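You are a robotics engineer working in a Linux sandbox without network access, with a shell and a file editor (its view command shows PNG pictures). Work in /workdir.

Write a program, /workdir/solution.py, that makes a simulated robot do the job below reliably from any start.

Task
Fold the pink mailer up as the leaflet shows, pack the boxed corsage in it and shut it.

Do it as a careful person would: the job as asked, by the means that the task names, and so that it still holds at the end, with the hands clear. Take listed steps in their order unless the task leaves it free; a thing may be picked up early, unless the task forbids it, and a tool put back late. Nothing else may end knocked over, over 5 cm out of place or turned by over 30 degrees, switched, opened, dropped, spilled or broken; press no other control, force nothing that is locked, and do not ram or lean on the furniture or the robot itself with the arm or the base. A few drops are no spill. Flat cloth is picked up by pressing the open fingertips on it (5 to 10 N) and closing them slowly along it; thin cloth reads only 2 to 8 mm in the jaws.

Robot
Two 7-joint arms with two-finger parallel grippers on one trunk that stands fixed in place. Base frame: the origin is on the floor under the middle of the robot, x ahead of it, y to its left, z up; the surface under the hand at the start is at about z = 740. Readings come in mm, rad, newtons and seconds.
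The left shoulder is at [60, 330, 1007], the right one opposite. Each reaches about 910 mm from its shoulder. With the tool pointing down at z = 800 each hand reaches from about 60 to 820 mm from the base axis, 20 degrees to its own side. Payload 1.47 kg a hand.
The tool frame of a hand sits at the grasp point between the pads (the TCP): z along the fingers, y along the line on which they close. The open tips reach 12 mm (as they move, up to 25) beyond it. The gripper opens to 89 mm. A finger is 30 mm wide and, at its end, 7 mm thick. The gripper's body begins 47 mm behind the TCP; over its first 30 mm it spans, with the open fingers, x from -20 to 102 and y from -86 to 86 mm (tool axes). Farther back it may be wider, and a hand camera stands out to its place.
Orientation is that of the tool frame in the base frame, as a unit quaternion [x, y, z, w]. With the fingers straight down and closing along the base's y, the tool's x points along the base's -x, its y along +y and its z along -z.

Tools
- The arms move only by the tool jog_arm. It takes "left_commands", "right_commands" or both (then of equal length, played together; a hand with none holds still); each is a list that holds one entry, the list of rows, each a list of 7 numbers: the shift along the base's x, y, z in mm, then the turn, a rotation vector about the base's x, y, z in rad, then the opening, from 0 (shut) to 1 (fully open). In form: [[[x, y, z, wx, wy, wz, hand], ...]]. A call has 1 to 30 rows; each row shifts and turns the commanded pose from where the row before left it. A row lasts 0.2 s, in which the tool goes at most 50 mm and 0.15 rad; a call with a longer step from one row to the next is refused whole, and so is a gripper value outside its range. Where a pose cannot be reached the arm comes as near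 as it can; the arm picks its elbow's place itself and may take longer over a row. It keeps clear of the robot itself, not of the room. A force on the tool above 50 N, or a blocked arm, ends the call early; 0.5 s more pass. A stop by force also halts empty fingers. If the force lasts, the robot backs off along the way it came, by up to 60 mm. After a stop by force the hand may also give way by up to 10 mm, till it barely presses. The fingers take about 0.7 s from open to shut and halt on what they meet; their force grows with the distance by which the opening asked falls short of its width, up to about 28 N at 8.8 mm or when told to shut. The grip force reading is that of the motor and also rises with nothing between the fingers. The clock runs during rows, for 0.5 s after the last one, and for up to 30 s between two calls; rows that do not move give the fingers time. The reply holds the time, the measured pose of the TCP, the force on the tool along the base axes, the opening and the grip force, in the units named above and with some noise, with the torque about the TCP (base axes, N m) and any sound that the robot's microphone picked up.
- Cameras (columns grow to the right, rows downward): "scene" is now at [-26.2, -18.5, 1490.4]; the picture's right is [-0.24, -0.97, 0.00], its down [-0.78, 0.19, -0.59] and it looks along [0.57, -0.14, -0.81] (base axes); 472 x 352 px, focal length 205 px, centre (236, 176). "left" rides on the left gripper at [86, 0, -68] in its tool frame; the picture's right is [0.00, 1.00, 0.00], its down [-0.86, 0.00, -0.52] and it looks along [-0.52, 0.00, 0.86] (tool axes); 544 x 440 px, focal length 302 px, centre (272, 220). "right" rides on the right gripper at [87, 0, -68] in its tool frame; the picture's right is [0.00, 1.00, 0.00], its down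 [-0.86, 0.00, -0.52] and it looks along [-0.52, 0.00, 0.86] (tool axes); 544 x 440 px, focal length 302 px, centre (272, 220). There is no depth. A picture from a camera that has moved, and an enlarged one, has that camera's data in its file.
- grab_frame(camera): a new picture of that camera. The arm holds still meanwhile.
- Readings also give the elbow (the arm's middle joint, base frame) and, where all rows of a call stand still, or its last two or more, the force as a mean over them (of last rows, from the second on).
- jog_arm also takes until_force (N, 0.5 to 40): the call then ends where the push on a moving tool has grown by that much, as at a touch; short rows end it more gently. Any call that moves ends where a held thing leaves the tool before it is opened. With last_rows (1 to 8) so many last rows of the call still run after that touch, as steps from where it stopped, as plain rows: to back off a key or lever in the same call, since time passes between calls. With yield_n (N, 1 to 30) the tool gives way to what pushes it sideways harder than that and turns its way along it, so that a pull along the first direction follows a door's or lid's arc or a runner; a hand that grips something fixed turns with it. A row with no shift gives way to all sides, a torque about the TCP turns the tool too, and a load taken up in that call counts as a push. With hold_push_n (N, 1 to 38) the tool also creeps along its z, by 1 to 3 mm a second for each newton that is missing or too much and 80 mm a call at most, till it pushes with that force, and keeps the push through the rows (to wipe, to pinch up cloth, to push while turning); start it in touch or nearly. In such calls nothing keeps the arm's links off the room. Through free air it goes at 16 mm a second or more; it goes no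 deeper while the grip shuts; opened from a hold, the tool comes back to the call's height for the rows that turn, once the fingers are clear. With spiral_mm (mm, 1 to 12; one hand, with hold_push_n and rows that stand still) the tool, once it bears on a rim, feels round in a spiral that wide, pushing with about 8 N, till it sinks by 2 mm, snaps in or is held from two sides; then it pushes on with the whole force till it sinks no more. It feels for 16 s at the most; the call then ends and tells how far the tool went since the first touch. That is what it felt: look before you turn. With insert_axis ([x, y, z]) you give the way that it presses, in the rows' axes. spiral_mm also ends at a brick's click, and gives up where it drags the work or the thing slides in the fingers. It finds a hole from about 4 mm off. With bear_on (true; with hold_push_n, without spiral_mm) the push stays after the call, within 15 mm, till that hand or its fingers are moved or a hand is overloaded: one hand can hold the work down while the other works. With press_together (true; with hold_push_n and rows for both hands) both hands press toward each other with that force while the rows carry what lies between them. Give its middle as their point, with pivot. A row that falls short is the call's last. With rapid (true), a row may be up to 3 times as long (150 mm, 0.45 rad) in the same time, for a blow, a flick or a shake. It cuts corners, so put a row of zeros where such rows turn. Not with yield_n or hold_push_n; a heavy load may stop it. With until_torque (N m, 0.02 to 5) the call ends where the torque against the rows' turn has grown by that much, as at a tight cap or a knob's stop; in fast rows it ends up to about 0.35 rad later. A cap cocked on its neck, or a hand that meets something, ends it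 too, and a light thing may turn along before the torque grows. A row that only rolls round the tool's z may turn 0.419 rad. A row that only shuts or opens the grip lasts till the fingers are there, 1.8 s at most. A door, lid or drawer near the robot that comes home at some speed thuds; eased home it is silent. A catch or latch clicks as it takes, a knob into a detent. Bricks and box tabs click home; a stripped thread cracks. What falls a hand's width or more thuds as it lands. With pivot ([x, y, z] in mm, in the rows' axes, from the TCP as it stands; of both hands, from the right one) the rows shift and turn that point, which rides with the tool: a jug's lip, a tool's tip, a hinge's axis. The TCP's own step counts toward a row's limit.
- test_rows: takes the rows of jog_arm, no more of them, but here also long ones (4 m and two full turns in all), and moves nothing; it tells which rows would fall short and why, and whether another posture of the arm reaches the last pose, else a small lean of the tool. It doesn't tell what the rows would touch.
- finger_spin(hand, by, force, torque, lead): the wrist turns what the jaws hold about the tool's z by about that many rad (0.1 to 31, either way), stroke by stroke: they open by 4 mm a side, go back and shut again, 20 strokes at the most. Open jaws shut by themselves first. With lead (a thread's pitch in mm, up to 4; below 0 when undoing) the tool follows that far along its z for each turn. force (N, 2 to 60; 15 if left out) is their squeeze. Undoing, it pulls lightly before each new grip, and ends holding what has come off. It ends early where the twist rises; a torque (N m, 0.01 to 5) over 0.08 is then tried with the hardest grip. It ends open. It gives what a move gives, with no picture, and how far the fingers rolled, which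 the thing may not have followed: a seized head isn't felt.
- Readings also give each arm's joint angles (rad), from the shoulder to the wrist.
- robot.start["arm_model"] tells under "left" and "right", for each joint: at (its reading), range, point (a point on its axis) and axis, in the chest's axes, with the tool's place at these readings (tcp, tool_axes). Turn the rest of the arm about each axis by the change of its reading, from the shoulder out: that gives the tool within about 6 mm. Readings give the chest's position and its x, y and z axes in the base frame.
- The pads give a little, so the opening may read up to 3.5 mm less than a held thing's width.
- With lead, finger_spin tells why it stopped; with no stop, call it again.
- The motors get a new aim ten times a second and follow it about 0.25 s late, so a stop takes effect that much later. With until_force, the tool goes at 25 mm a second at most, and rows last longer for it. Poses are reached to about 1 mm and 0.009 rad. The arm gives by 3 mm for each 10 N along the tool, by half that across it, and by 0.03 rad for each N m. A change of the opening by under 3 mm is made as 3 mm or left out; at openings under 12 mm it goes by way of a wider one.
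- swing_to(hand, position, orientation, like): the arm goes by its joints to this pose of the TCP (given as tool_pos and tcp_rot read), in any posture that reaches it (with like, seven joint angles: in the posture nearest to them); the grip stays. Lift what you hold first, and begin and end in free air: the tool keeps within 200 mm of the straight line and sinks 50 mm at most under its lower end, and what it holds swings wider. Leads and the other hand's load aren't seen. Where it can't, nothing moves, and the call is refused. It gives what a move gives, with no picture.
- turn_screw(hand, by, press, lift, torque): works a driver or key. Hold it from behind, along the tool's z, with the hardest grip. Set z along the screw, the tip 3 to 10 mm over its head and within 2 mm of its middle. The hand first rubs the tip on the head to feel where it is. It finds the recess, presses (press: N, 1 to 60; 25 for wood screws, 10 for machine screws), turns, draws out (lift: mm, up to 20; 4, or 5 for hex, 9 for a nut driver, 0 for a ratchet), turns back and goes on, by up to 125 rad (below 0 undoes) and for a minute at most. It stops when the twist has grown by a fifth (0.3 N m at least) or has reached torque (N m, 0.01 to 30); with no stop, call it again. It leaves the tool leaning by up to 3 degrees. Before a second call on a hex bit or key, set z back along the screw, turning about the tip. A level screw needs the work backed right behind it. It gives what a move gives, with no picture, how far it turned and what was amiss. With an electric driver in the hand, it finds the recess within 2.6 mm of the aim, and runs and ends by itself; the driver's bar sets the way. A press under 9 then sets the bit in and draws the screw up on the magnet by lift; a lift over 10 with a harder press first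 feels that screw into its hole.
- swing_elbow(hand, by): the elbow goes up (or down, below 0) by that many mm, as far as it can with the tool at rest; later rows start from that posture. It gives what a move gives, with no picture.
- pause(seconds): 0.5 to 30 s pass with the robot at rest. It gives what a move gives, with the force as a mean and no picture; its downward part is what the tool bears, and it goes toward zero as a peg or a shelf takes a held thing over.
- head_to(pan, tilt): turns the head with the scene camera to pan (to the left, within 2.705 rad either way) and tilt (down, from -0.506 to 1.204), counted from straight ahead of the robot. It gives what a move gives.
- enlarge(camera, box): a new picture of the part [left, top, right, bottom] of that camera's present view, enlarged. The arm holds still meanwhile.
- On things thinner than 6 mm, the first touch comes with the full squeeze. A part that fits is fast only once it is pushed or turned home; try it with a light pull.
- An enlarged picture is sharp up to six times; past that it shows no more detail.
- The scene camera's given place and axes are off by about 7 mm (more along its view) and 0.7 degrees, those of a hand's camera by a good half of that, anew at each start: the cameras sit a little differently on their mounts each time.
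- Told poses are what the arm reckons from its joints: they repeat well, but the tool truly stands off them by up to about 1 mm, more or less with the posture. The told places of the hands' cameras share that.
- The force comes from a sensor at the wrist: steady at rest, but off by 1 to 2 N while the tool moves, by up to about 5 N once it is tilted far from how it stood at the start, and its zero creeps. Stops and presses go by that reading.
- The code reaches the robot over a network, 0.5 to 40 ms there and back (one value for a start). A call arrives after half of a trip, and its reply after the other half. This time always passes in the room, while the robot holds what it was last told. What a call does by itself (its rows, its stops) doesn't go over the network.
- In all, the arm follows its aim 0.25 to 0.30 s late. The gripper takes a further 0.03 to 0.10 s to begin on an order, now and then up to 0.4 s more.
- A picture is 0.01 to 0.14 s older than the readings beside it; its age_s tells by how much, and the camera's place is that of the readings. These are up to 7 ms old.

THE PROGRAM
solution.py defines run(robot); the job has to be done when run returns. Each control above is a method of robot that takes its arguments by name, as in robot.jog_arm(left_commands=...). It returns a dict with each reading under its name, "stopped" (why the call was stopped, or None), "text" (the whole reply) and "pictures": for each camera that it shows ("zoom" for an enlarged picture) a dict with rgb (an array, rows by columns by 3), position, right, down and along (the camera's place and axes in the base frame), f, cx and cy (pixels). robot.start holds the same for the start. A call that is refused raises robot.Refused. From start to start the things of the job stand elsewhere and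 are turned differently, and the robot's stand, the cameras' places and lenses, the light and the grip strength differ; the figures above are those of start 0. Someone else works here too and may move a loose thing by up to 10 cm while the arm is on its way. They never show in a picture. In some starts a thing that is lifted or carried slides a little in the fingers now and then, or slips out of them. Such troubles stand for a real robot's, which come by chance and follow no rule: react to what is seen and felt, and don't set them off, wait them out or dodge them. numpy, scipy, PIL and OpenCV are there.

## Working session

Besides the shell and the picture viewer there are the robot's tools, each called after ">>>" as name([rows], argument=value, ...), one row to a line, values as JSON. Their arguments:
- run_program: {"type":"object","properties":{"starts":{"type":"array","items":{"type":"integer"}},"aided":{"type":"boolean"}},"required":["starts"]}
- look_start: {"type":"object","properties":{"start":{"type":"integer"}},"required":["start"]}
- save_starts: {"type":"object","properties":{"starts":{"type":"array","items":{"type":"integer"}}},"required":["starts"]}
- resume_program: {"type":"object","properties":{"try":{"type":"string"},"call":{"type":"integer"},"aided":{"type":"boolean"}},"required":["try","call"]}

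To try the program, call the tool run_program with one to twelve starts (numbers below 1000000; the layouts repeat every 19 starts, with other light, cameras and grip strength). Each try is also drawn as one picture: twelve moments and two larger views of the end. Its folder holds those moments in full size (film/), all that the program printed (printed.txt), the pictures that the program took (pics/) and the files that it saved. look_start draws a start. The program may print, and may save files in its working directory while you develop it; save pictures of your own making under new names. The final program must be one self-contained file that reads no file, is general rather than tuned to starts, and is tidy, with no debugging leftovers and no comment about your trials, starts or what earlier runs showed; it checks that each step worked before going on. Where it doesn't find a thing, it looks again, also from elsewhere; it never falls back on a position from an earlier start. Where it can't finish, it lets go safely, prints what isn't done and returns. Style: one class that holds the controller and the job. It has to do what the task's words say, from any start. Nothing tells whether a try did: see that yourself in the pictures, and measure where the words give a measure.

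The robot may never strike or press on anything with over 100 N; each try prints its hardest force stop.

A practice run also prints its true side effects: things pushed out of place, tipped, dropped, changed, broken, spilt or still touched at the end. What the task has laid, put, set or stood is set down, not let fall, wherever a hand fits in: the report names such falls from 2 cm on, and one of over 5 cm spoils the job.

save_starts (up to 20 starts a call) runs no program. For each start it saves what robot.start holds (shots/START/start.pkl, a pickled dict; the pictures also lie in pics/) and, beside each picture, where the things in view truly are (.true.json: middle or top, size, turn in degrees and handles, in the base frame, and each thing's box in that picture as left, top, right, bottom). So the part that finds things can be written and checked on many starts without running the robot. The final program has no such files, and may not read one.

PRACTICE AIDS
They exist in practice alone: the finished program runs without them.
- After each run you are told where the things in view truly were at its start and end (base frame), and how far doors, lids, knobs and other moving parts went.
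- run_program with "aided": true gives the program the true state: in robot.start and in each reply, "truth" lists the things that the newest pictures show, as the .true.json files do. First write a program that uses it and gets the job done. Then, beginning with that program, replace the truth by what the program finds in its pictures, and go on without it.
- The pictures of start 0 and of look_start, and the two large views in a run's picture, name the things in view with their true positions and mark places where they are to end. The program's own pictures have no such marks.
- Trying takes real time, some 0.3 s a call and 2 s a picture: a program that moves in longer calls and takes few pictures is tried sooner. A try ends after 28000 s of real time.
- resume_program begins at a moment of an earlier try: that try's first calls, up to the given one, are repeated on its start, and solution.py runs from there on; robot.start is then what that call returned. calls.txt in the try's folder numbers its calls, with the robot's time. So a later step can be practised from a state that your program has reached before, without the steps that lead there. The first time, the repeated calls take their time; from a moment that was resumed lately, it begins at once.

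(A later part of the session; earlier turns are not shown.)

View /workdir/pics/z.png

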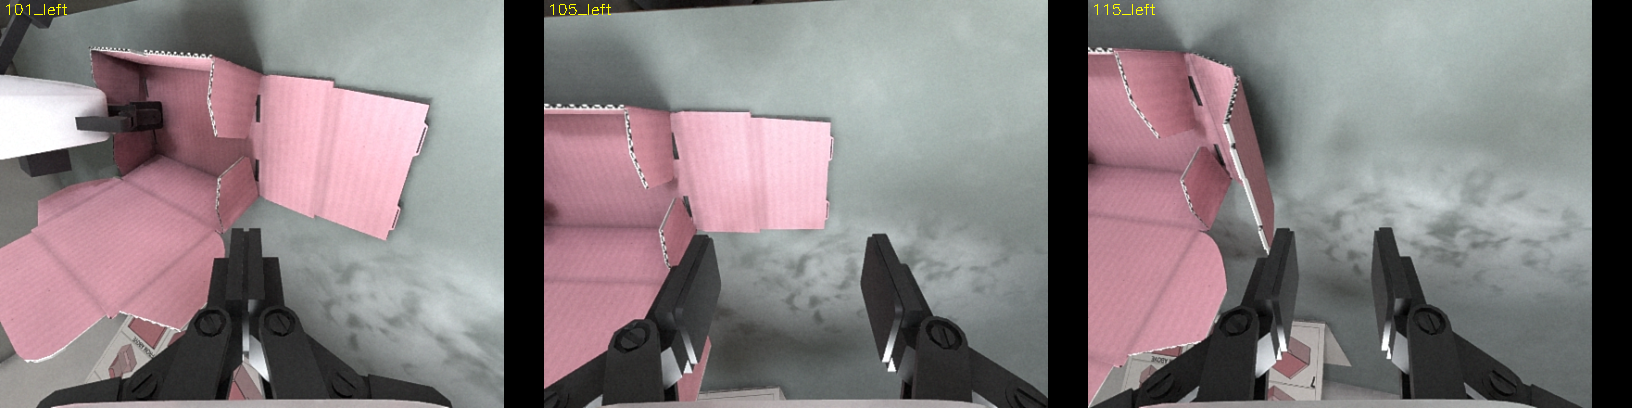

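```bash
cd /workdir && cat core.py
```

```text
import numpy as np
import cv2
from scipy.spatial.transform import Rotation

LEFT, RIGHT = 1, -1
NAME = {LEFT: 'left', RIGHT: 'right'}
DOWN = np.diag([-1.0, 1.0, -1.0])
FULL = 89.0
ELBOW_ROOM = {LEFT: 560.0, RIGHT: 325.0}

CARD = 3.0
HALF_U, HALF_V = 56.5, 93.2
WALL = 59.0
EAR_V = 89.9


def vec(*x):
    return np.array(x, float)


def rot(axis, degrees):
    return Rotation.from_euler(axis, degrees, degrees=True).as_matrix()


def cos(degrees):
    return np.cos(np.radians(degrees))


def sin(degrees):
    return np.sin(np.radians(degrees))


def polar(degrees, radius, height=1.5):
    return radius * cos(degrees), height + radius * sin(degrees)


def hand(side, lean=0.0, yaw=0.0, pitch=0.0, swing=0.0):
    """Tool axes in the mailer's frame: fingers down, turned by yaw, then the wrist leant out to
    its own side, pitched toward the robot and swung round the vertical toward the robot."""
    return rot('z', side * swing) @ rot('y', -pitch) @ rot('x', -side * lean) @ rot('z', side * yaw) @ DOWN


def reach(width):
    """How far the fingertips stand beyond the TCP at this opening."""
    return np.sqrt(55.0 ** 2 - (width / 2 - 9) ** 2) - 30


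class Trouble(Exception):
    """A step that could not be finished."""


class MailerJob:
    def __init__(self, robot):
        self.robot = robot
        self.reading = robot.start
        self.aim, self.width, self.strain = {}, {}, {}
        for side in NAME:
            self.aim[side] = self.measured(side)
            self.width[side] = float(self.reading[NAME[side] + '_opening'])
        self.origin, self.axes = vec(0, 0, 740), np.eye(3)
        self.clicks = 0

    # ------------------------------------------------------------------ motion

    def call(self, tool, **arguments):
        reply = getattr(self.robot, tool)(**arguments)
        self.clicks += reply['text'].count('click')
        if 'left_tool_pos' in reply:
            self.reading = reply
        return reply

    def measured(self, side):
        name = NAME[side]
        return vec(*self.reading[name + '_tool_pos']), Rotation.from_quat(self.reading[name + '_tcp_rot']).as_matrix()

    def force(self, side):
        return self.axes.T @ vec(*self.reading[NAME[side] + '_contact_force'])

    def world(self, point):
        return self.origin + np.asarray(point, float) @ self.axes.T

    def local(self, point):
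        return (np.asarray(point, float) - self.origin) @ self.axes

    def tip(self, side):
        position, axes = self.measured(side)
        return self.local(position + axes[:, 2] * reach(self.reading[NAME[side] + '_opening']))

    def at(self, point, axes, width=0.0, toward=None):
        """The way point that puts the middle between the fingertips on a point of the mailer's frame,
        or, with toward, the inner edge of the fingertip that lies in that direction."""
        offset = vec(0, 0, reach(width))
        if toward is not None:
            offset[1] = width / 2 * np.sign(axes[:, 1] @ toward)
        return self.world(point - axes @ offset), self.axes @ axes, width

    @staticmethod
    def rows(start, way, step, turn):
        (position, axes), rows = start, []
        for goal, goal_axes, width in way:
            shift = goal - position
            spin = Rotation.from_matrix(goal_axes @ axes.T).as_rotvec()
            count = max(1, int(np.ceil(max(np.linalg.norm(shift) / step, np.linalg.norm(spin) / turn))))
            rows += [[*map(float, shift / count), *map(float, spin / count), float(np.clip(width / FULL, 0, 1))]] * count
            position, axes = goal, goal_axes
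        return rows

    def move(self, ways, step=45.0, turn=0.145, **options):
        """Plays lists of way points (position, axes, opening), one list for each hand that moves."""
        rows = {side: self.rows(self.aim[side], way, step, turn) for side, way in ways.items()}
        count = max(map(len, rows.values()))
        for side, way in ways.items():
            rows[side] += [[0.0] * 6 + rows[side][-1][6:]] * (count - len(rows[side]))
            self.aim[side], self.width[side] = way[-1][:2], way[-1][2]
        for first in range(0, count, 30):
            commands = {NAME[side] + '_commands': [part[first:first + 30]] for side, part in rows.items()}
            stopped = self.call('jog_arm', **commands, **options)['stopped']
            if stopped:
                break
        for side in ways:
            if stopped or options or np.linalg.norm(self.measured(side)[0] - self.aim[side][0]) > 8 + np.linalg.norm(self.force(side)):
                self.settle(side)
        return stopped

    def go(self, side, *way, **options):
        return self.move({side: list(way)}, **options)

    def here(self, side, shift=(0, 0, 0), width=None):
        position, axes = self.aim[side]
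        return position + self.axes @ vec(*shift), axes, self.width[side] if width is None else width

    def settle(self, side):
        self.aim[side] = self.measured(side)

    def wait(self, seconds):
        self.call('pause', seconds=seconds)

    # ------------------------------------------------------------------ arm postures

    def chain(self, side, joints):
        """Tool position, tool axes, joint places and joint axes for many postures at once."""
        model = self.robot.start['arm_model'][NAME[side]]
        points = np.array(model['point']) + self.robot.start['chest position']
        turn, shift = np.broadcast_to(np.eye(3), (len(joints), 3, 3)), np.zeros((len(joints), 3))
        places, axes = [], []
        for point, axis, angle in zip(points, np.array(model['axis']), (joints - model['at']).T):
            places.append(turn @ point + shift)
            axes.append(turn @ axis)
            turn = turn @ Rotation.from_rotvec(np.outer(angle, axis)).as_matrix()
            shift = places[-1] - turn @ point
        tool = turn @ (np.array(model['tcp']) + self.robot.start['chest position']) + shift
        return tool, turn @ np.array(model['tool_axes']).T, np.stack(places, 1), np.stack(axes, 1)

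    def approach(self, side, joints, position, axes, elbow_y=None):
        """One least-motion step of many postures toward a tool pose; also gives the error and the joint places."""
        tool, tool_axes, places, joint_axes = self.chain(side, joints)
        jacobian = np.concatenate([np.cross(joint_axes, tool[:, None] - places) / 1000, joint_axes], 2)
        error = np.hstack([(position - tool) / 1000, Rotation.from_matrix(axes @ tool_axes.transpose(0, 2, 1)).as_rotvec()])
        if elbow_y is not None:
            lever = np.cross(joint_axes, places[:, 3:4] - places)[:, :, 1:2] / 1000
            lever[:, 3:] = 0
            jacobian = np.concatenate([jacobian, lever], 2)
            error = np.hstack([error, (elbow_y - places[:, 3, 1])[:, None] / 1000])
        square = jacobian.transpose(0, 2, 1) @ jacobian + 1e-4 * np.eye(error.shape[1])
        step = (jacobian @ np.linalg.solve(square, error[:, :, None]))[:, :, 0]
        step /= np.maximum(1, np.abs(step).max(1, keepdims=True) / 0.4)
        return joints + step, np.linalg.norm(error, axis=1), places

    def strain_of(self, side, joints, start, way):
        """How near each posture comes to a joint's end, a stretched wrist or the room beside the shoulder along a way."""
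        limits = np.array(self.robot.start['arm_model'][NAME[side]]['range'])
        (position, axes), worst = start, np.zeros(len(joints))
        for row in self.rows(start, way, 45.0, 0.145):
            position, axes = position + row[:3], Rotation.from_rotvec(row[3:6]).as_matrix() @ axes
            joints, _, places = self.approach(side, joints, position, axes)
            room = np.degrees(np.minimum(joints - limits[:, 0], limits[:, 1] - joints))
            room[:, 3] = np.minimum(room[:, 3] + 8, np.degrees(joints[:, 3]) - 20)
            outside = side * places[:, 3:5, 1] - ELBOW_ROOM[side]
            worst = np.maximum.reduce([worst, (25 - room.min(1)) / 12, (22 - np.degrees(abs(joints[:, 5]))) / 18,
                                       (outside.max(1) + 25) / 25, (230 - side * places[:, 3, 1]) / 150])
        return worst

    def enter(self, side, way):
        """Goes to the first point of a way through free air, in a posture that can follow the rest."""
        now = vec(*self.reading[NAME[side] + '_joint angles'])
        staying = self.strain_of(side, now[None], self.aim[side], way)[0]
        if staying > 0.9:
            elbows = np.repeat(side * np.linspace(170, ELBOW_ROOM[side] - 25, 6), 3)
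            joints = np.tile(np.radians([[35, -5, 0, 130, q5, q6, 0] for q5, q6 in ((-30, 55), (80, 50), (-90, -50))]), (6, 1))
            for _ in range(30):
                joints, error, _ = self.approach(side, joints, *way[0][:2], elbows)
            joints = (joints + np.pi) % (2 * np.pi) - np.pi
            strain = self.strain_of(side, joints, way[0][:2], way) + 10 * (error > 0.005)
            cost = np.maximum(strain, 0.3) + 0.03 * np.abs(joints - now).sum(1) + 0.8 * (joints[:, 5] < 0)
            for part in np.linspace(0.15, 0.85, 5):
                tool, _, places, _ = self.chain(side, now + (joints - now) * part)
                astray = np.linalg.norm(tool - (1 - part) * self.aim[side][0] - part * way[0][0], axis=1)
                cost += np.maximum(astray - 70, 0) / 400 + np.maximum(side * places[:, 3, 1] - ELBOW_ROOM[side] - 15, 0) / 100
            best = np.argmin(cost)
            self.note(f'plan {NAME[side]} stay {staying:.2f} best {strain[best]:.2f} {np.degrees(joints[best]).round()}')
            if strain[best] < staying - 0.1:
                self.call('swing_to', hand=NAME[side], position=way[0][0].tolist(), like=joints[best].tolist(),
                          orientation=Rotation.from_matrix(way[0][1]).as_quat().tolist())
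                self.settle(side)
        self.go(side, way[0])

    # ------------------------------------------------------------------ holding

    def hold(self, side, u, v, push=20.0, lean=35.0, pull=0.0):
        """Bears on the card with the shut fingers while the other hand works."""
        axes = hand(side, lean)

        def over(height, out=0.0):
            return self.at(vec(u, v + side * out, CARD + 7 * sin(lean) + height), axes)

        self.enter(side, [over(130, 50), over(60, 5), over(1)])
        self.look(side)
        self.go(side, over(60, 5), over(12), over(1))
        self.bear(side, push, vec(-0.12 * push - pull, side * 0.04 * push, 0))
        self.note('hold', side)

    def bear(self, side, push, shift, sink=0.0):
        """Presses down and stays so; shift makes up for the way in which the arm gives sideways."""
        press = dict(hold_push_n=push, bear_on=True, insert_axis=[0, 0, -1])
        idle = self.force(side)
        parts = ((0, 0.3), (0.1, 0.6), (0.3, 0.9), (0.6, 1), (0.9, 1), (1, 1), (1, 1), (1, 1)) + ((1, 1),) * int(sink / 3)
        self.go(side, *[self.here(side, shift * across - vec(0, 0, sink * down)) for across, down in parts], **press)
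        ease = (self.force(side) - idle) * vec(0.55, 0.55, 0)
        self.note('pressed', side)
        if np.linalg.norm(ease) > 2:
            self.go(side, *[self.here(side, ease * part) for part in (0.5, 1, 1)], **press)
            shift = shift + ease
        self.strain[side] = shift - vec(0, 0, 0.38 * push)

    def ease(self, side):
        """Takes the push off a hand that bears down."""
        position, axes = self.measured(side)
        self.aim[side] = position + self.axes @ self.strain.pop(side), axes
        self.go(side, *[(point, axes, self.width[side]) for point in
                        ((position + self.aim[side][0]) / 2, position, position + vec(0, 0, 12))])
        self.settle(side)

    def let_up(self, side):
        self.ease(side)
        self.go(side, self.here(side, (0, 0, 55)), self.here(side, (-20, side * 90, 130)))

    def drag(self, x, y):
        """Slides the flat blank to a place and squares it, with a finger of each hand on it."""
        spots = {side: vec(0, side * 180, CARD) for side in NAME}

        def over(side, height, origin=None, axes=None):
            origin, axes = (self.origin, self.axes) if origin is None else (origin, axes)
            tool = hand(side, yaw=80)
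            return origin + axes @ spots[side] + vec(0, 0, height + reach(0)), tool, 0.0

        goal = vec(x, y, self.origin[2])
        angle = np.degrees(np.arctan2(self.axes[1, 0], self.axes[0, 0]))
        count = int(max(abs(angle) / 5, np.linalg.norm(goal - self.origin) / 20)) + 1
        ways = {side: [over(side, -2.5, self.origin + (goal - self.origin) * part, rot('z', angle * (1 - part)))
                       for part in np.linspace(0, 1, count + 1)] for side in NAME}
        for side in NAME:
            self.enter(side, [over(side, 200), *ways[side]])
        self.move({side: [over(side, 40), over(side, 8), over(side, 2), ways[side][0]] for side in NAME})
        self.note('drag down', LEFT, RIGHT)
        self.move({side: ways[side] + ways[side][-1:] for side in NAME})
        self.note('dragged', LEFT, RIGHT)
        self.move({side: [self.here(side, (0, 0, 8)), self.here(side, (0, 0, 200))] for side in NAME})
        self.origin, self.axes = goal, np.eye(3)

    # ------------------------------------------------------------------ folding

    def flick(self, side, edge, outward, yaw, lead, path, then, width=FULL):
        """Raises a flap that lies flat: a pad presses on its edge and takes it up by friction.
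        The path gives the edge's way as shifts from where it lies; then is the way that the hand takes next."""
        outward = vec(*outward, 0)
        axes = Rotation.from_rotvec(1.05 * CARD / width * np.cross([0, 0, 1], outward)).as_matrix() @ hand(side, yaw=yaw)

        def pad(out, shift=(0, 0, 0)):
            return self.at(vec(*edge, 0) + outward * out + shift, axes, width, outward)

        self.enter(side, [pad(7, (0, 0, 130)), pad(7), *then])
        self.look(side)
        self.go(side, pad(7, (0, 0, 12)), pad(7, (0, 0, 4)))
        self.go(side, pad(7, (0, 0, -4)), step=1, until_force=2)
        floor = vec(0, 0, self.measured(side)[0][2] - pad(7)[0][2])
        dip = vec(0, 0, -0.8 - 0.3 * lead * outward[0] * (outward[0] > 0))
        way = [pad(-lead * part, floor + dip * part) for part in (0, 0.5, 1, 1)]
        way += [pad(-lead, floor + dip + vec(0, 0, 1.5))] + [pad(-lead, floor + shift) for shift in path]
        self.go(side, *way)
        self.note(f'flicked {floor[2]:.1f}', side)
        self.go(side, pad(15, path[-1]), pad(15, path[-1] * vec(0, 0, 1)))
        self.note('released')

    def front_wall(self):
        front, v = vec(-1, 0, 0), -35.0

        def pad(angle, radius):
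            axes = hand(RIGHT, yaw=90, pitch=np.interp(angle, (40, 90), (15, 3)), lean=np.interp(angle, (70, 120), (0, 24)))
            point = vec(-HALF_U - radius * cos(angle) - 1.5 * sin(angle), np.interp(angle, (30, 90), (v, -55)),
                        1.5 + radius * sin(angle) - 1.5 * cos(angle) + 15 * abs(axes[2, 0]))
            return self.at(point, axes, FULL, front)

        def sweep():
            return [pad(angle, np.interp(angle, (5, 45), (54, 46))) for angle in range(5, 146, 10)]

        path = [vec(58 * (1 - cos(angle)) - ease, 0, 58 * sin(angle)) for angle, ease in ((6, 0), (18, 0), (32, 1), (46, 2), (58, 3))]
        self.flick(RIGHT, (-HALF_U - WALL, v), front[:2], 90, 10.5, path, sweep())
        self.go(RIGHT, pad(4, 68), *sweep())
        self.note('front over', RIGHT)
        self.wait(7)
        self.go(RIGHT, *sweep()[-2:5:-1], pad(70, 130))
        self.look(RIGHT)
        self.note('front done')

    def back_wall(self):
        back = vec(1, 0, 0)

        def pad(angle, radius):
            axes = hand(RIGHT, yaw=95, pitch=np.interp(angle, (30, 70), (-10, 0)))
            return self.at(vec(HALF_U + radius * cos(angle), -108, radius * sin(angle)), axes, FULL, back)

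        def sweep():
            return [pad(angle, np.interp(angle, (2, 20, 60), (156, 147, 136))) for angle in (2, 5, 10, *range(20, 61, 10), 72)]

        path = [vec(-156 * (1 - cos(angle)), 0, 156 * sin(angle)) for angle in (2, 7, 15, 24, 33, 42)]
        self.flick(RIGHT, (211.0, -107.3), (0.97, -0.242), 104, 6.0, path, sweep())
        self.go(RIGHT, pad(2, 168), *sweep())
        self.note('back up', RIGHT)
        self.wait(2)
        self.go(RIGHT, pad(55, 138), pad(40, 150), pad(30, 200), pad(45, 270))
        self.look(RIGHT)
        self.note('back free')

    def back_over(self):
        def pad(angle, out=0.0, up=0.0):
            inward = max(angle, 90)
            point = vec(HALF_U + 221 * cos(angle) - 20 * cos(inward) + out, np.interp(angle, (30, 90), (-45, -10)),
                        221 * sin(angle) - 20 * sin(inward) + up)
            return self.at(point, hand(RIGHT, np.interp(angle, (30, 100), (14, 0)), 90), FULL, vec(1, 0, 0))

        way = [pad(angle) for angle in range(30, 151, 10)]
        self.enter(RIGHT, [pad(27, 5, 80), pad(27, 10), *way])
        self.look(RIGHT)
        self.go(RIGHT, pad(27, 12, 40), pad(27, 10), *way)
        self.note('back over', RIGHT)
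        self.wait(7)
        self.go(RIGHT, *way[-2:3:-1], pad(70, 0, 65), self.at(vec(20, -200, 240), hand(RIGHT, 15, 80), 0))
        self.look(RIGHT)
        self.note('back done')

    def jaws(self, side, z, width, out=0.0):
        """The hand over the middle of a side wall."""
        return self.at(vec(0, side * (EAR_V + out), z), hand(side, lean=-1, pitch=8), width)

    def straddle(self, side):
        """Holds the blank down with a finger on either side of two folded ears."""
        self.enter(side, [self.jaws(side, 150, 56, 30), self.jaws(side, 80, 56, 5), self.jaws(side, 6, 56, 5)])
        self.look(side)
        self.go(side, self.jaws(side, 80, 56, 5), self.jaws(side, 16, 56, 5), self.jaws(side, 6, 56, 5))
        self.bear(side, 25, vec(-2, side * 5, 0))

    def pinch_ears(self, side):
        self.ease(side)
        self.go(side, self.jaws(side, 22, 56, 4), self.jaws(side, 22, 20, 2), *[self.jaws(side, 22, 0)] * 2)
        self.note('gripped', side)

    def ears(self, side, goal=162):
        """Sweeps both ears of one side round with the shut fingers."""
        def sweep(end):
            axes = hand(side, lean=50, swing=12 if end > 0 else -14 + 4 * side)
            hinge = vec(end * 58.0, side * EAR_V, 16)
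            corners = np.array([[x, y, 0] for x in (-15, 15) for y in (-7, 7)]) @ axes.T

            def tip(angle, radius=None, gap=0.0, rise=0.0):
                along = vec(-end * sin(angle), side * cos(angle), 0)
                push = vec(-end * cos(angle), -side * sin(angle), 0)
                radius = radius or 39 - 10 * sin(2 * angle)
                return self.at(hinge + along * radius - push * (1.5 + gap + max(corners @ push)) + vec(0, 0, rise), axes)

            fold = [tip(0, 85, 20, 35), tip(0, 36, 20)] + [tip(angle) for angle in (*range(0, goal - 5, 15), goal, goal, goal)]
            return fold, [tip(angle) for angle in (140, 120, 100, 80, 60)] + [tip(20, 100, 0, 35)]

        def entry():
            return self.at(vec(0, side * 180, 130), hand(side, lean=40))

        self.enter(side, [entry(), *sum(sweep(-1) + sweep(1), [])])
        self.look(side)
        for end in (-1, 1):
            fold, leave = sweep(end)
            self.go(side, *fold)
            self.note('ear over', side)
            self.wait(6.5)
            self.go(side, *leave)
        self.go(side, entry())
        self.look(side)
        self.note('ears done')

    def finger(self, side, x, z, lean, width, which):
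        """Puts the outer (1) or inner (-1) fingertip x outside a side wall's crease and z above the table."""
        return self.at(vec(-8, side * (HALF_V + x), z + 2), hand(side, lean, pitch=12), width, vec(0, side * which, 0))

    def raising(self, side):
        way = [self.finger(side, *polar(angle, radius), 10, 45, 1) for angle, radius in
               ((2, 134), (2, 123), (3, 116), (8, 112), (18, 108), (31, 104), (45, 100), (60, 98), (75, 96), (90, 94))]
        return way + [self.finger(side, *polar(angle, 38, 60.7), 12, 45, 1) for angle in (110, 130, 145)]

    def rolling(self, side):
        points = [polar(35, 115), *[polar(angle, 90) for angle in (42, 55, 70, 85, 95)]]
        points += [polar(angle, 34, 60.7) for angle in (120, 135, 150, 165, 180)]
        way = [self.finger(side, x + 7, z, 12, 34, -1) for x, z in points]
        return way + [self.finger(side, x, z, lean, 34, 1) for x, z, lean in ((4, 48, 8), (2.5, 38, 3), (2, 28, 0))]

    def seat(self, side, u, z, width, pitch=36, out=0.0):
        """The jaws astride a side wall, pitched so far that the palm can reach its top."""
        return self.at(vec(u, side * (EAR_V + out), z), hand(side, pitch=pitch), width)

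    def seating(self, side):
        return [self.seat(side, 8, 31, 34, 24, -12)] + [self.seat(side, 28, 31, width, out=out) for width, out in
                                                        ((34, -12), (28, -8), (20, -4), (14, -2))]

    def side_up(self, side):
        path = [vec(0, -side * 60 * (1 - cos(angle)), 60 * sin(angle)) for angle in (6, 18, 34, 50, 66)]
        way = self.raising(side)
        self.flick(side, (-24, side * 216.5), (0, side), 0, 6.5, path, way + self.rolling(side) + self.seating(side), 64)
        self.go(side, self.here(side, (0, side * 8, 0), 45), *way)
        self.note('side up', side)
        self.go(side, *way[-2:6:-1], self.finger(side, 90, 115, 12, 45, 1), self.finger(side, 115, 125, 12, 34, -1))
        self.note('side free')

    def side_over(self, side, first):
        self.look(side)
        way = self.rolling(side)
        self.go(side, *way[:10])
        self.note('rolled', side)
        if first:
            self.bear(-side, 23, vec(-1.5, -side * 5, 0), 14)
        self.go(side, *way[10:])
        self.note('down', side)
        self.go(side, *self.seating(side), *[self.seat(side, 28, 31, 0)] * 18)
        self.note('pinched', side, -side)

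    def lean_on(self, side, push, out=0.0):
        """Sinks or rises till a hand that is in touch presses down with about this force."""
        sink = np.clip(0.42 * (push - self.force(side)[2]), -14, 14)
        self.go(side, *[self.here(side, (-0.2 * sink, side * out, -sink))] * 2, step=4)

    def latch(self, side):
        """Presses the top of a rolled wall down with the palm and squeezes till its tabs click home."""
        self.go(side, *[self.here(side, (0, side * (3 + 0.5 * side * self.force(side)[1]), 0), 13)] * 3)
        self.note('loose', side)
        self.go(side, self.here(side, (0, side * 2, -11)), step=4)
        heard = self.clicks
        for attempt in range(4):
            self.note('touch', side)
            self.lean_on(side, 30 + 2 * attempt, 1)
            self.note('push', side)
            if self.clicks > heard:
                break
            self.lean_on(side, 16, -1)
            self.note('less', side)
            self.go(side, *[self.here(side, width=0)] * 9)
            self.note('shut', side)
            self.go(side, *[self.here(side, width=13)] * 3)
        self.lean_on(side, 14, -4)
        self.go(side, *[self.here(side, width=0)] * 4)
        self.note('kept', side)
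        self.go(side, *[self.here(side)] * 4, hold_push_n=22, bear_on=True, insert_axis=[0, 0, -1])
        self.note('kept', side)
        self.strain[side] = vec(-2, side * 1, -8)
        return self.clicks > heard

    def free_ears(self, side):
        self.ease(side)
        self.go(side, *[self.here(side, width=30)] * 2, self.jaws(side, 85, 30), self.jaws(side, 130, 30, 70))
```

```bash
cd /workdir && cat dev.py && cat t3.py && cat mk2.sh v.sh
```

```text
import builtins, json, time
np.set_printoptions(precision=1, suppress=True, linewidth=200)
_log = open('log.txt', 'w')
def log(*a): builtins.print(*a, file=_log, flush=True)

MODEL = {'left': {'at': [0.60214, -0.52936, -0.29199, 2.2403, -0.14818, 1.41249, -2.77246], 'range': [[-3.05433, 3.05433], [-2.02458, 2.05949], [-3.05433, 3.05433], [-0.05236, 3.15905], [-3.05433, 3.05433], [-1.65806, 3.10669], [-3.05433, 3.05433]], 'point': [[60.0, 330.0, 0.0], [60.0, 330.0, 0.0], [-61.9, 413.8, 252.9], [-17.6, 401.7, 278.3], [312.9, 285.1, 300.4], [312.9, 285.1, 300.4], [383.9, 257.5, 203.5]], 'axis': [[0.0, 0.0, -1.0], [0.5665, 0.8241, 0.0], [0.4161, -0.286, -0.8632], [0.3377, 0.93, -0.1454], [-0.9203, 0.3586, 0.1565], [0.3632, 0.9317, 0.0005], [-0.0013, 0.0, 1.0]], 'slides': [False, False, False, False, False, False, False], 'tcp': [384.1, 257.5, 53.7], 'tool_axes': [[-1.0, 0.0025, -0.0013], [0.0025, 1.0, 0.0], [0.0013, 0.0, -1.0]]}, 'right': {'at': [0.74037, -0.13317, -0.23021, 2.01568, -0.03229, 1.25507, -2.61887], 'range': [[-3.05433, 3.05433], [-2.02458, 2.05949], [-3.05433, 3.05433], [-0.05236, 3.15905], [-3.05433, 3.05433], [-1.65806, 3.10669], [-3.05433, 3.05433]], 'point': [[60.0, -330.0, 0.0], [60.0, -330.0, 0.0], [31.3, -356.3, 290.4], [76.7, -330.9, 297.2], [381.0, -158.7, 264.7], [381.0, -158.7, 264.7], [447.0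, -120.8, 167.8]], 'axis': [[0.0, 0.0, 1.0], [-0.6746, 0.7382, 0.0], [-0.0981, -0.0896, 0.9911], [-0.4899, 0.8713, 0.0303], [0.8241, 0.4741, -0.3098], [-0.4988, 0.8667, -0.0003], [0.0008, 0.0001, -1.0]], 'slides': [False, False, False, False, False, False, False], 'tcp': [447.1, -120.8, 18.0], 'tool_axes': [[-1.0, 0.0006, -0.0008], [0.0006, 1.0, 0.0001], [0.0008, 0.0001, -1.0]]}}
class Dev(MailerJob):
    def __init__(s, robot, n=0):
        s.n = n; s.truth = {}; s.fresh = set(); s.t0 = time.time()
        s.take(robot.start)
        robot.start.setdefault('arm_model', MODEL); robot.start.setdefault('chest position', [0, 0, 1007])
        MailerJob.__init__(s, robot)
        s.true_pose()
    def take(s, r):
        if r.get('truth'): s.fresh = set()
        for t in r.get('truth') or []: s.truth[t['name']] = t; s.fresh.add(t['name'])
    def call(s, tool, **kw):
        s.n += 1
        r = MailerJob.call(s, tool, **kw); s.take(r)
        if r.get('stopped') and 'as much as was asked' not in r['stopped']:
            log('STOP', s.n, r['stopped'][:120])
            if 'blocked' in r['stopped'] or 'limit' in r['stopped']: s.arms(); raise Trouble('stop')
        return r
    def move(s, ways, **kw):
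        st = MailerJob.move(s, ways, **kw)
        for h in ways:
            p, R = s.measured(h); e = p - ways[h][-1][0]; er = Rotation.from_matrix(R @ ways[h][-1][1].T).magnitude()
            if (np.linalg.norm(e) > 5 or er > 0.05) and not kw:
                log('OFF', s.n, NAME[h], s.axes.T @ e, round(er, 3), s.force(h), s.reading['text'][:150] if np.linalg.norm(e) > 25 else '')
                if np.linalg.norm(e) > 25: s.arms(); raise Trouble('short')
        return st
    def true_fit(s):
        M = {'pink mailer': ('centre', (0, 0)), 'pink mailer front wall': ('pivot', (-56.5, 0)), 'pink mailer back wall': ('pivot', (56.5, 0)),
             'pink mailer left outer wall': ('pivot', (0, 93.2)), 'pink mailer right outer wall': ('pivot', (0, -93.2))}
        P = [(q, s.truth[n][k][:2]) for n, (k, q) in M.items() if n in s.fresh]
        if len(P) < 3: return None
        a, b = np.array([p[0] for p in P], float), np.array([p[1] for p in P], float)
        H = (a - a.mean(0)).T @ (b - b.mean(0)); ang = np.degrees(np.arctan2(H[0, 1] - H[1, 0], H[0, 0] + H[1, 1]))
        R = rot('z', ang); return vec(*(b.mean(0) - R[:2, :2] @ a.mean(0)), 740), ang
    def true_pose(s):
        f = s.true_fit()
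        if f: s.origin, s.axes = f[0], rot('z', f[1])
    def angles(s):
        return {(''.join(w[0] for w in n.split()[2:]) if n != 'pink mailer lid' else 'lid'): round(t['now']) for n, t in s.truth.items() if 'now' in t and n in s.fresh}
    def note(s, tag, *hs):
        f = s.true_fit(); m = s.truth.get('pink mailer', {})
        box = f"d{s.local(f[0])[:2]} {f[1] - np.degrees(np.arctan2(s.axes[1, 0], s.axes[0, 0])):.1f}" if f else '?'
        if m.get('tilt'): box += f" TILT{m['tilt']}"
        log(f"[{s.n} {s.reading['clock']:.0f}s] {tag}", *[f"{NAME[h][0]}{s.tip(h)} F{s.force(h)} w{s.reading[NAME[h] + '_opening']:.0f}" for h in hs],
            ' '.join(f'{k}={v}' for k, v in sorted(s.angles().items()) if abs(v) > 1), '|', box, ' '.join(l for l in s.reading['text'].split('\n') if l.startswith('heard')))
    def look(s, side):
        s.pic(NAME[side]); s.record(NAME[side]); s.true_pose()
    def record(s, cam):
        f = s.true_fit()
        with open('looks.jsonl', 'a') as o:
            o.write(json.dumps({'n': s.n, 'cam': cam, 'pose': f and [*f[0][:2], f[1]], 'angles': {n[12:]: t['now'] for n, t in s.truth.items() if 'now' in t and n in s.fresh},
                                'corsage': s.truth.get('boxed corsage') if 'boxed corsage' in s.fresh else None,
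                                'hands': {NAME[h]: [s.reading[NAME[h] + k] for k in ('_tool_pos', '_tcp_rot', '_opening')] for h in NAME}}) + '\n')
    def need(s, key, lo, hi=200):
        a = s.angles().get(key)
        if a is not None and not lo <= a <= hi: raise Trouble(f'{key}={a}')
    def pic(s, c): return s.call('grab_frame', camera=c)['pictures'][c]
    def zoom(s, p=(0, 0, 30), half=55):
        if not hasattr(s, 'sc'): s.sc = s.robot.start['pictures']['scene'] if 'scene' in (s.robot.start.get('pictures') or {}) else s.pic('scene')
        c = s.sc; d = s.world(p) - c['position']; z = d @ c['along']; x = c['cx'] + c['f'] * (d @ c['right']) / z; y = c['cy'] + c['f'] * (d @ c['down']) / z
        return s.call('enlarge', camera='scene', box=[int(x - half), int(y - half * .75), int(x + half), int(y + half * .75)])
    def arms(s):
        for h in NAME: log('   ', NAME[h], 'elbow', vec(*s.reading[NAME[h] + '_elbow']), 'q', np.degrees(s.reading[NAME[h] + '_joint angles']).round())

def run(robot):
    j = Dev(robot, START)
    try: main(j)
    except Trouble as e: log('TROUBLE', e); j.note('end', LEFT, RIGHT)
def camzoom(j, cam, p, half=60):
    c = j.pic(cam); d = j.world(p) - c['position']; z = d @ c['along']; x = c['cx'] + c['f'] * (d @ c['right']) / z; y = c['cy'] + c['f'] * (d @ c['down']) / z
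    x = np.clip(x, half, 544 - half); y = np.clip(y, half * .8, 440 - half * .8)
    return j.call('enlarge', camera=cam, box=[int(x - half), int(y - half * .8), int(x + half), int(y + half * .8)])
START=92
def main(j):
    j.strain[RIGHT]=vec(-1.5,-5,-8.7); j.width[RIGHT]=0; j.width[LEFT]=0
    j.pic('left'); j.true_pose(); j.wait(1); j.note('start',LEFT,RIGHT)
    s=LEFT
    j.go(s,*[j.here(s,(0,s*(3+.5*s*j.force(s)[1]),0),14)]*3); j.note('loose',s)
    j.go(s,j.here(s,(0,s*3,-11)),step=4); j.note('touch',s)
    sink=.3*(28-j.force(s)[2]); j.go(s,*[j.here(s,(-.2*sink,s*.6*sink,-sink))]*2,step=3); j.note('push',s)
    for k in range(4):
        p,R,w=j.aim[s]+(j.width[s],)
        c=j.world(vec(-28,s*88.5,65))+j.aim[s][0]-j.measured(s)[0]; T=j.axes@rot('x',s*1.5)@j.axes.T
        j.go(s,*[(c+T@(p-c),T@R,w)]*3); j.note('rock',s); log(j.reading['left_wrist_torque'])
#!/bin/bash
cat core.py dev.py "$@" > solution.py; python3 -m py_compile solution.py
#!/bin/bash
# v.sh [n pictures] [cols] [width] : log + montage of newest run
d=$(ls -d runs/* | tail -1); cat $d/log.txt 2>/dev/null
n=${1:-3}; [ $n -gt 0 ] && python3 mont.py -c ${2:-3} -w ${3:-472} $(ls $d/pics/*.png | grep -v /000_ | tail -$n)
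true
```

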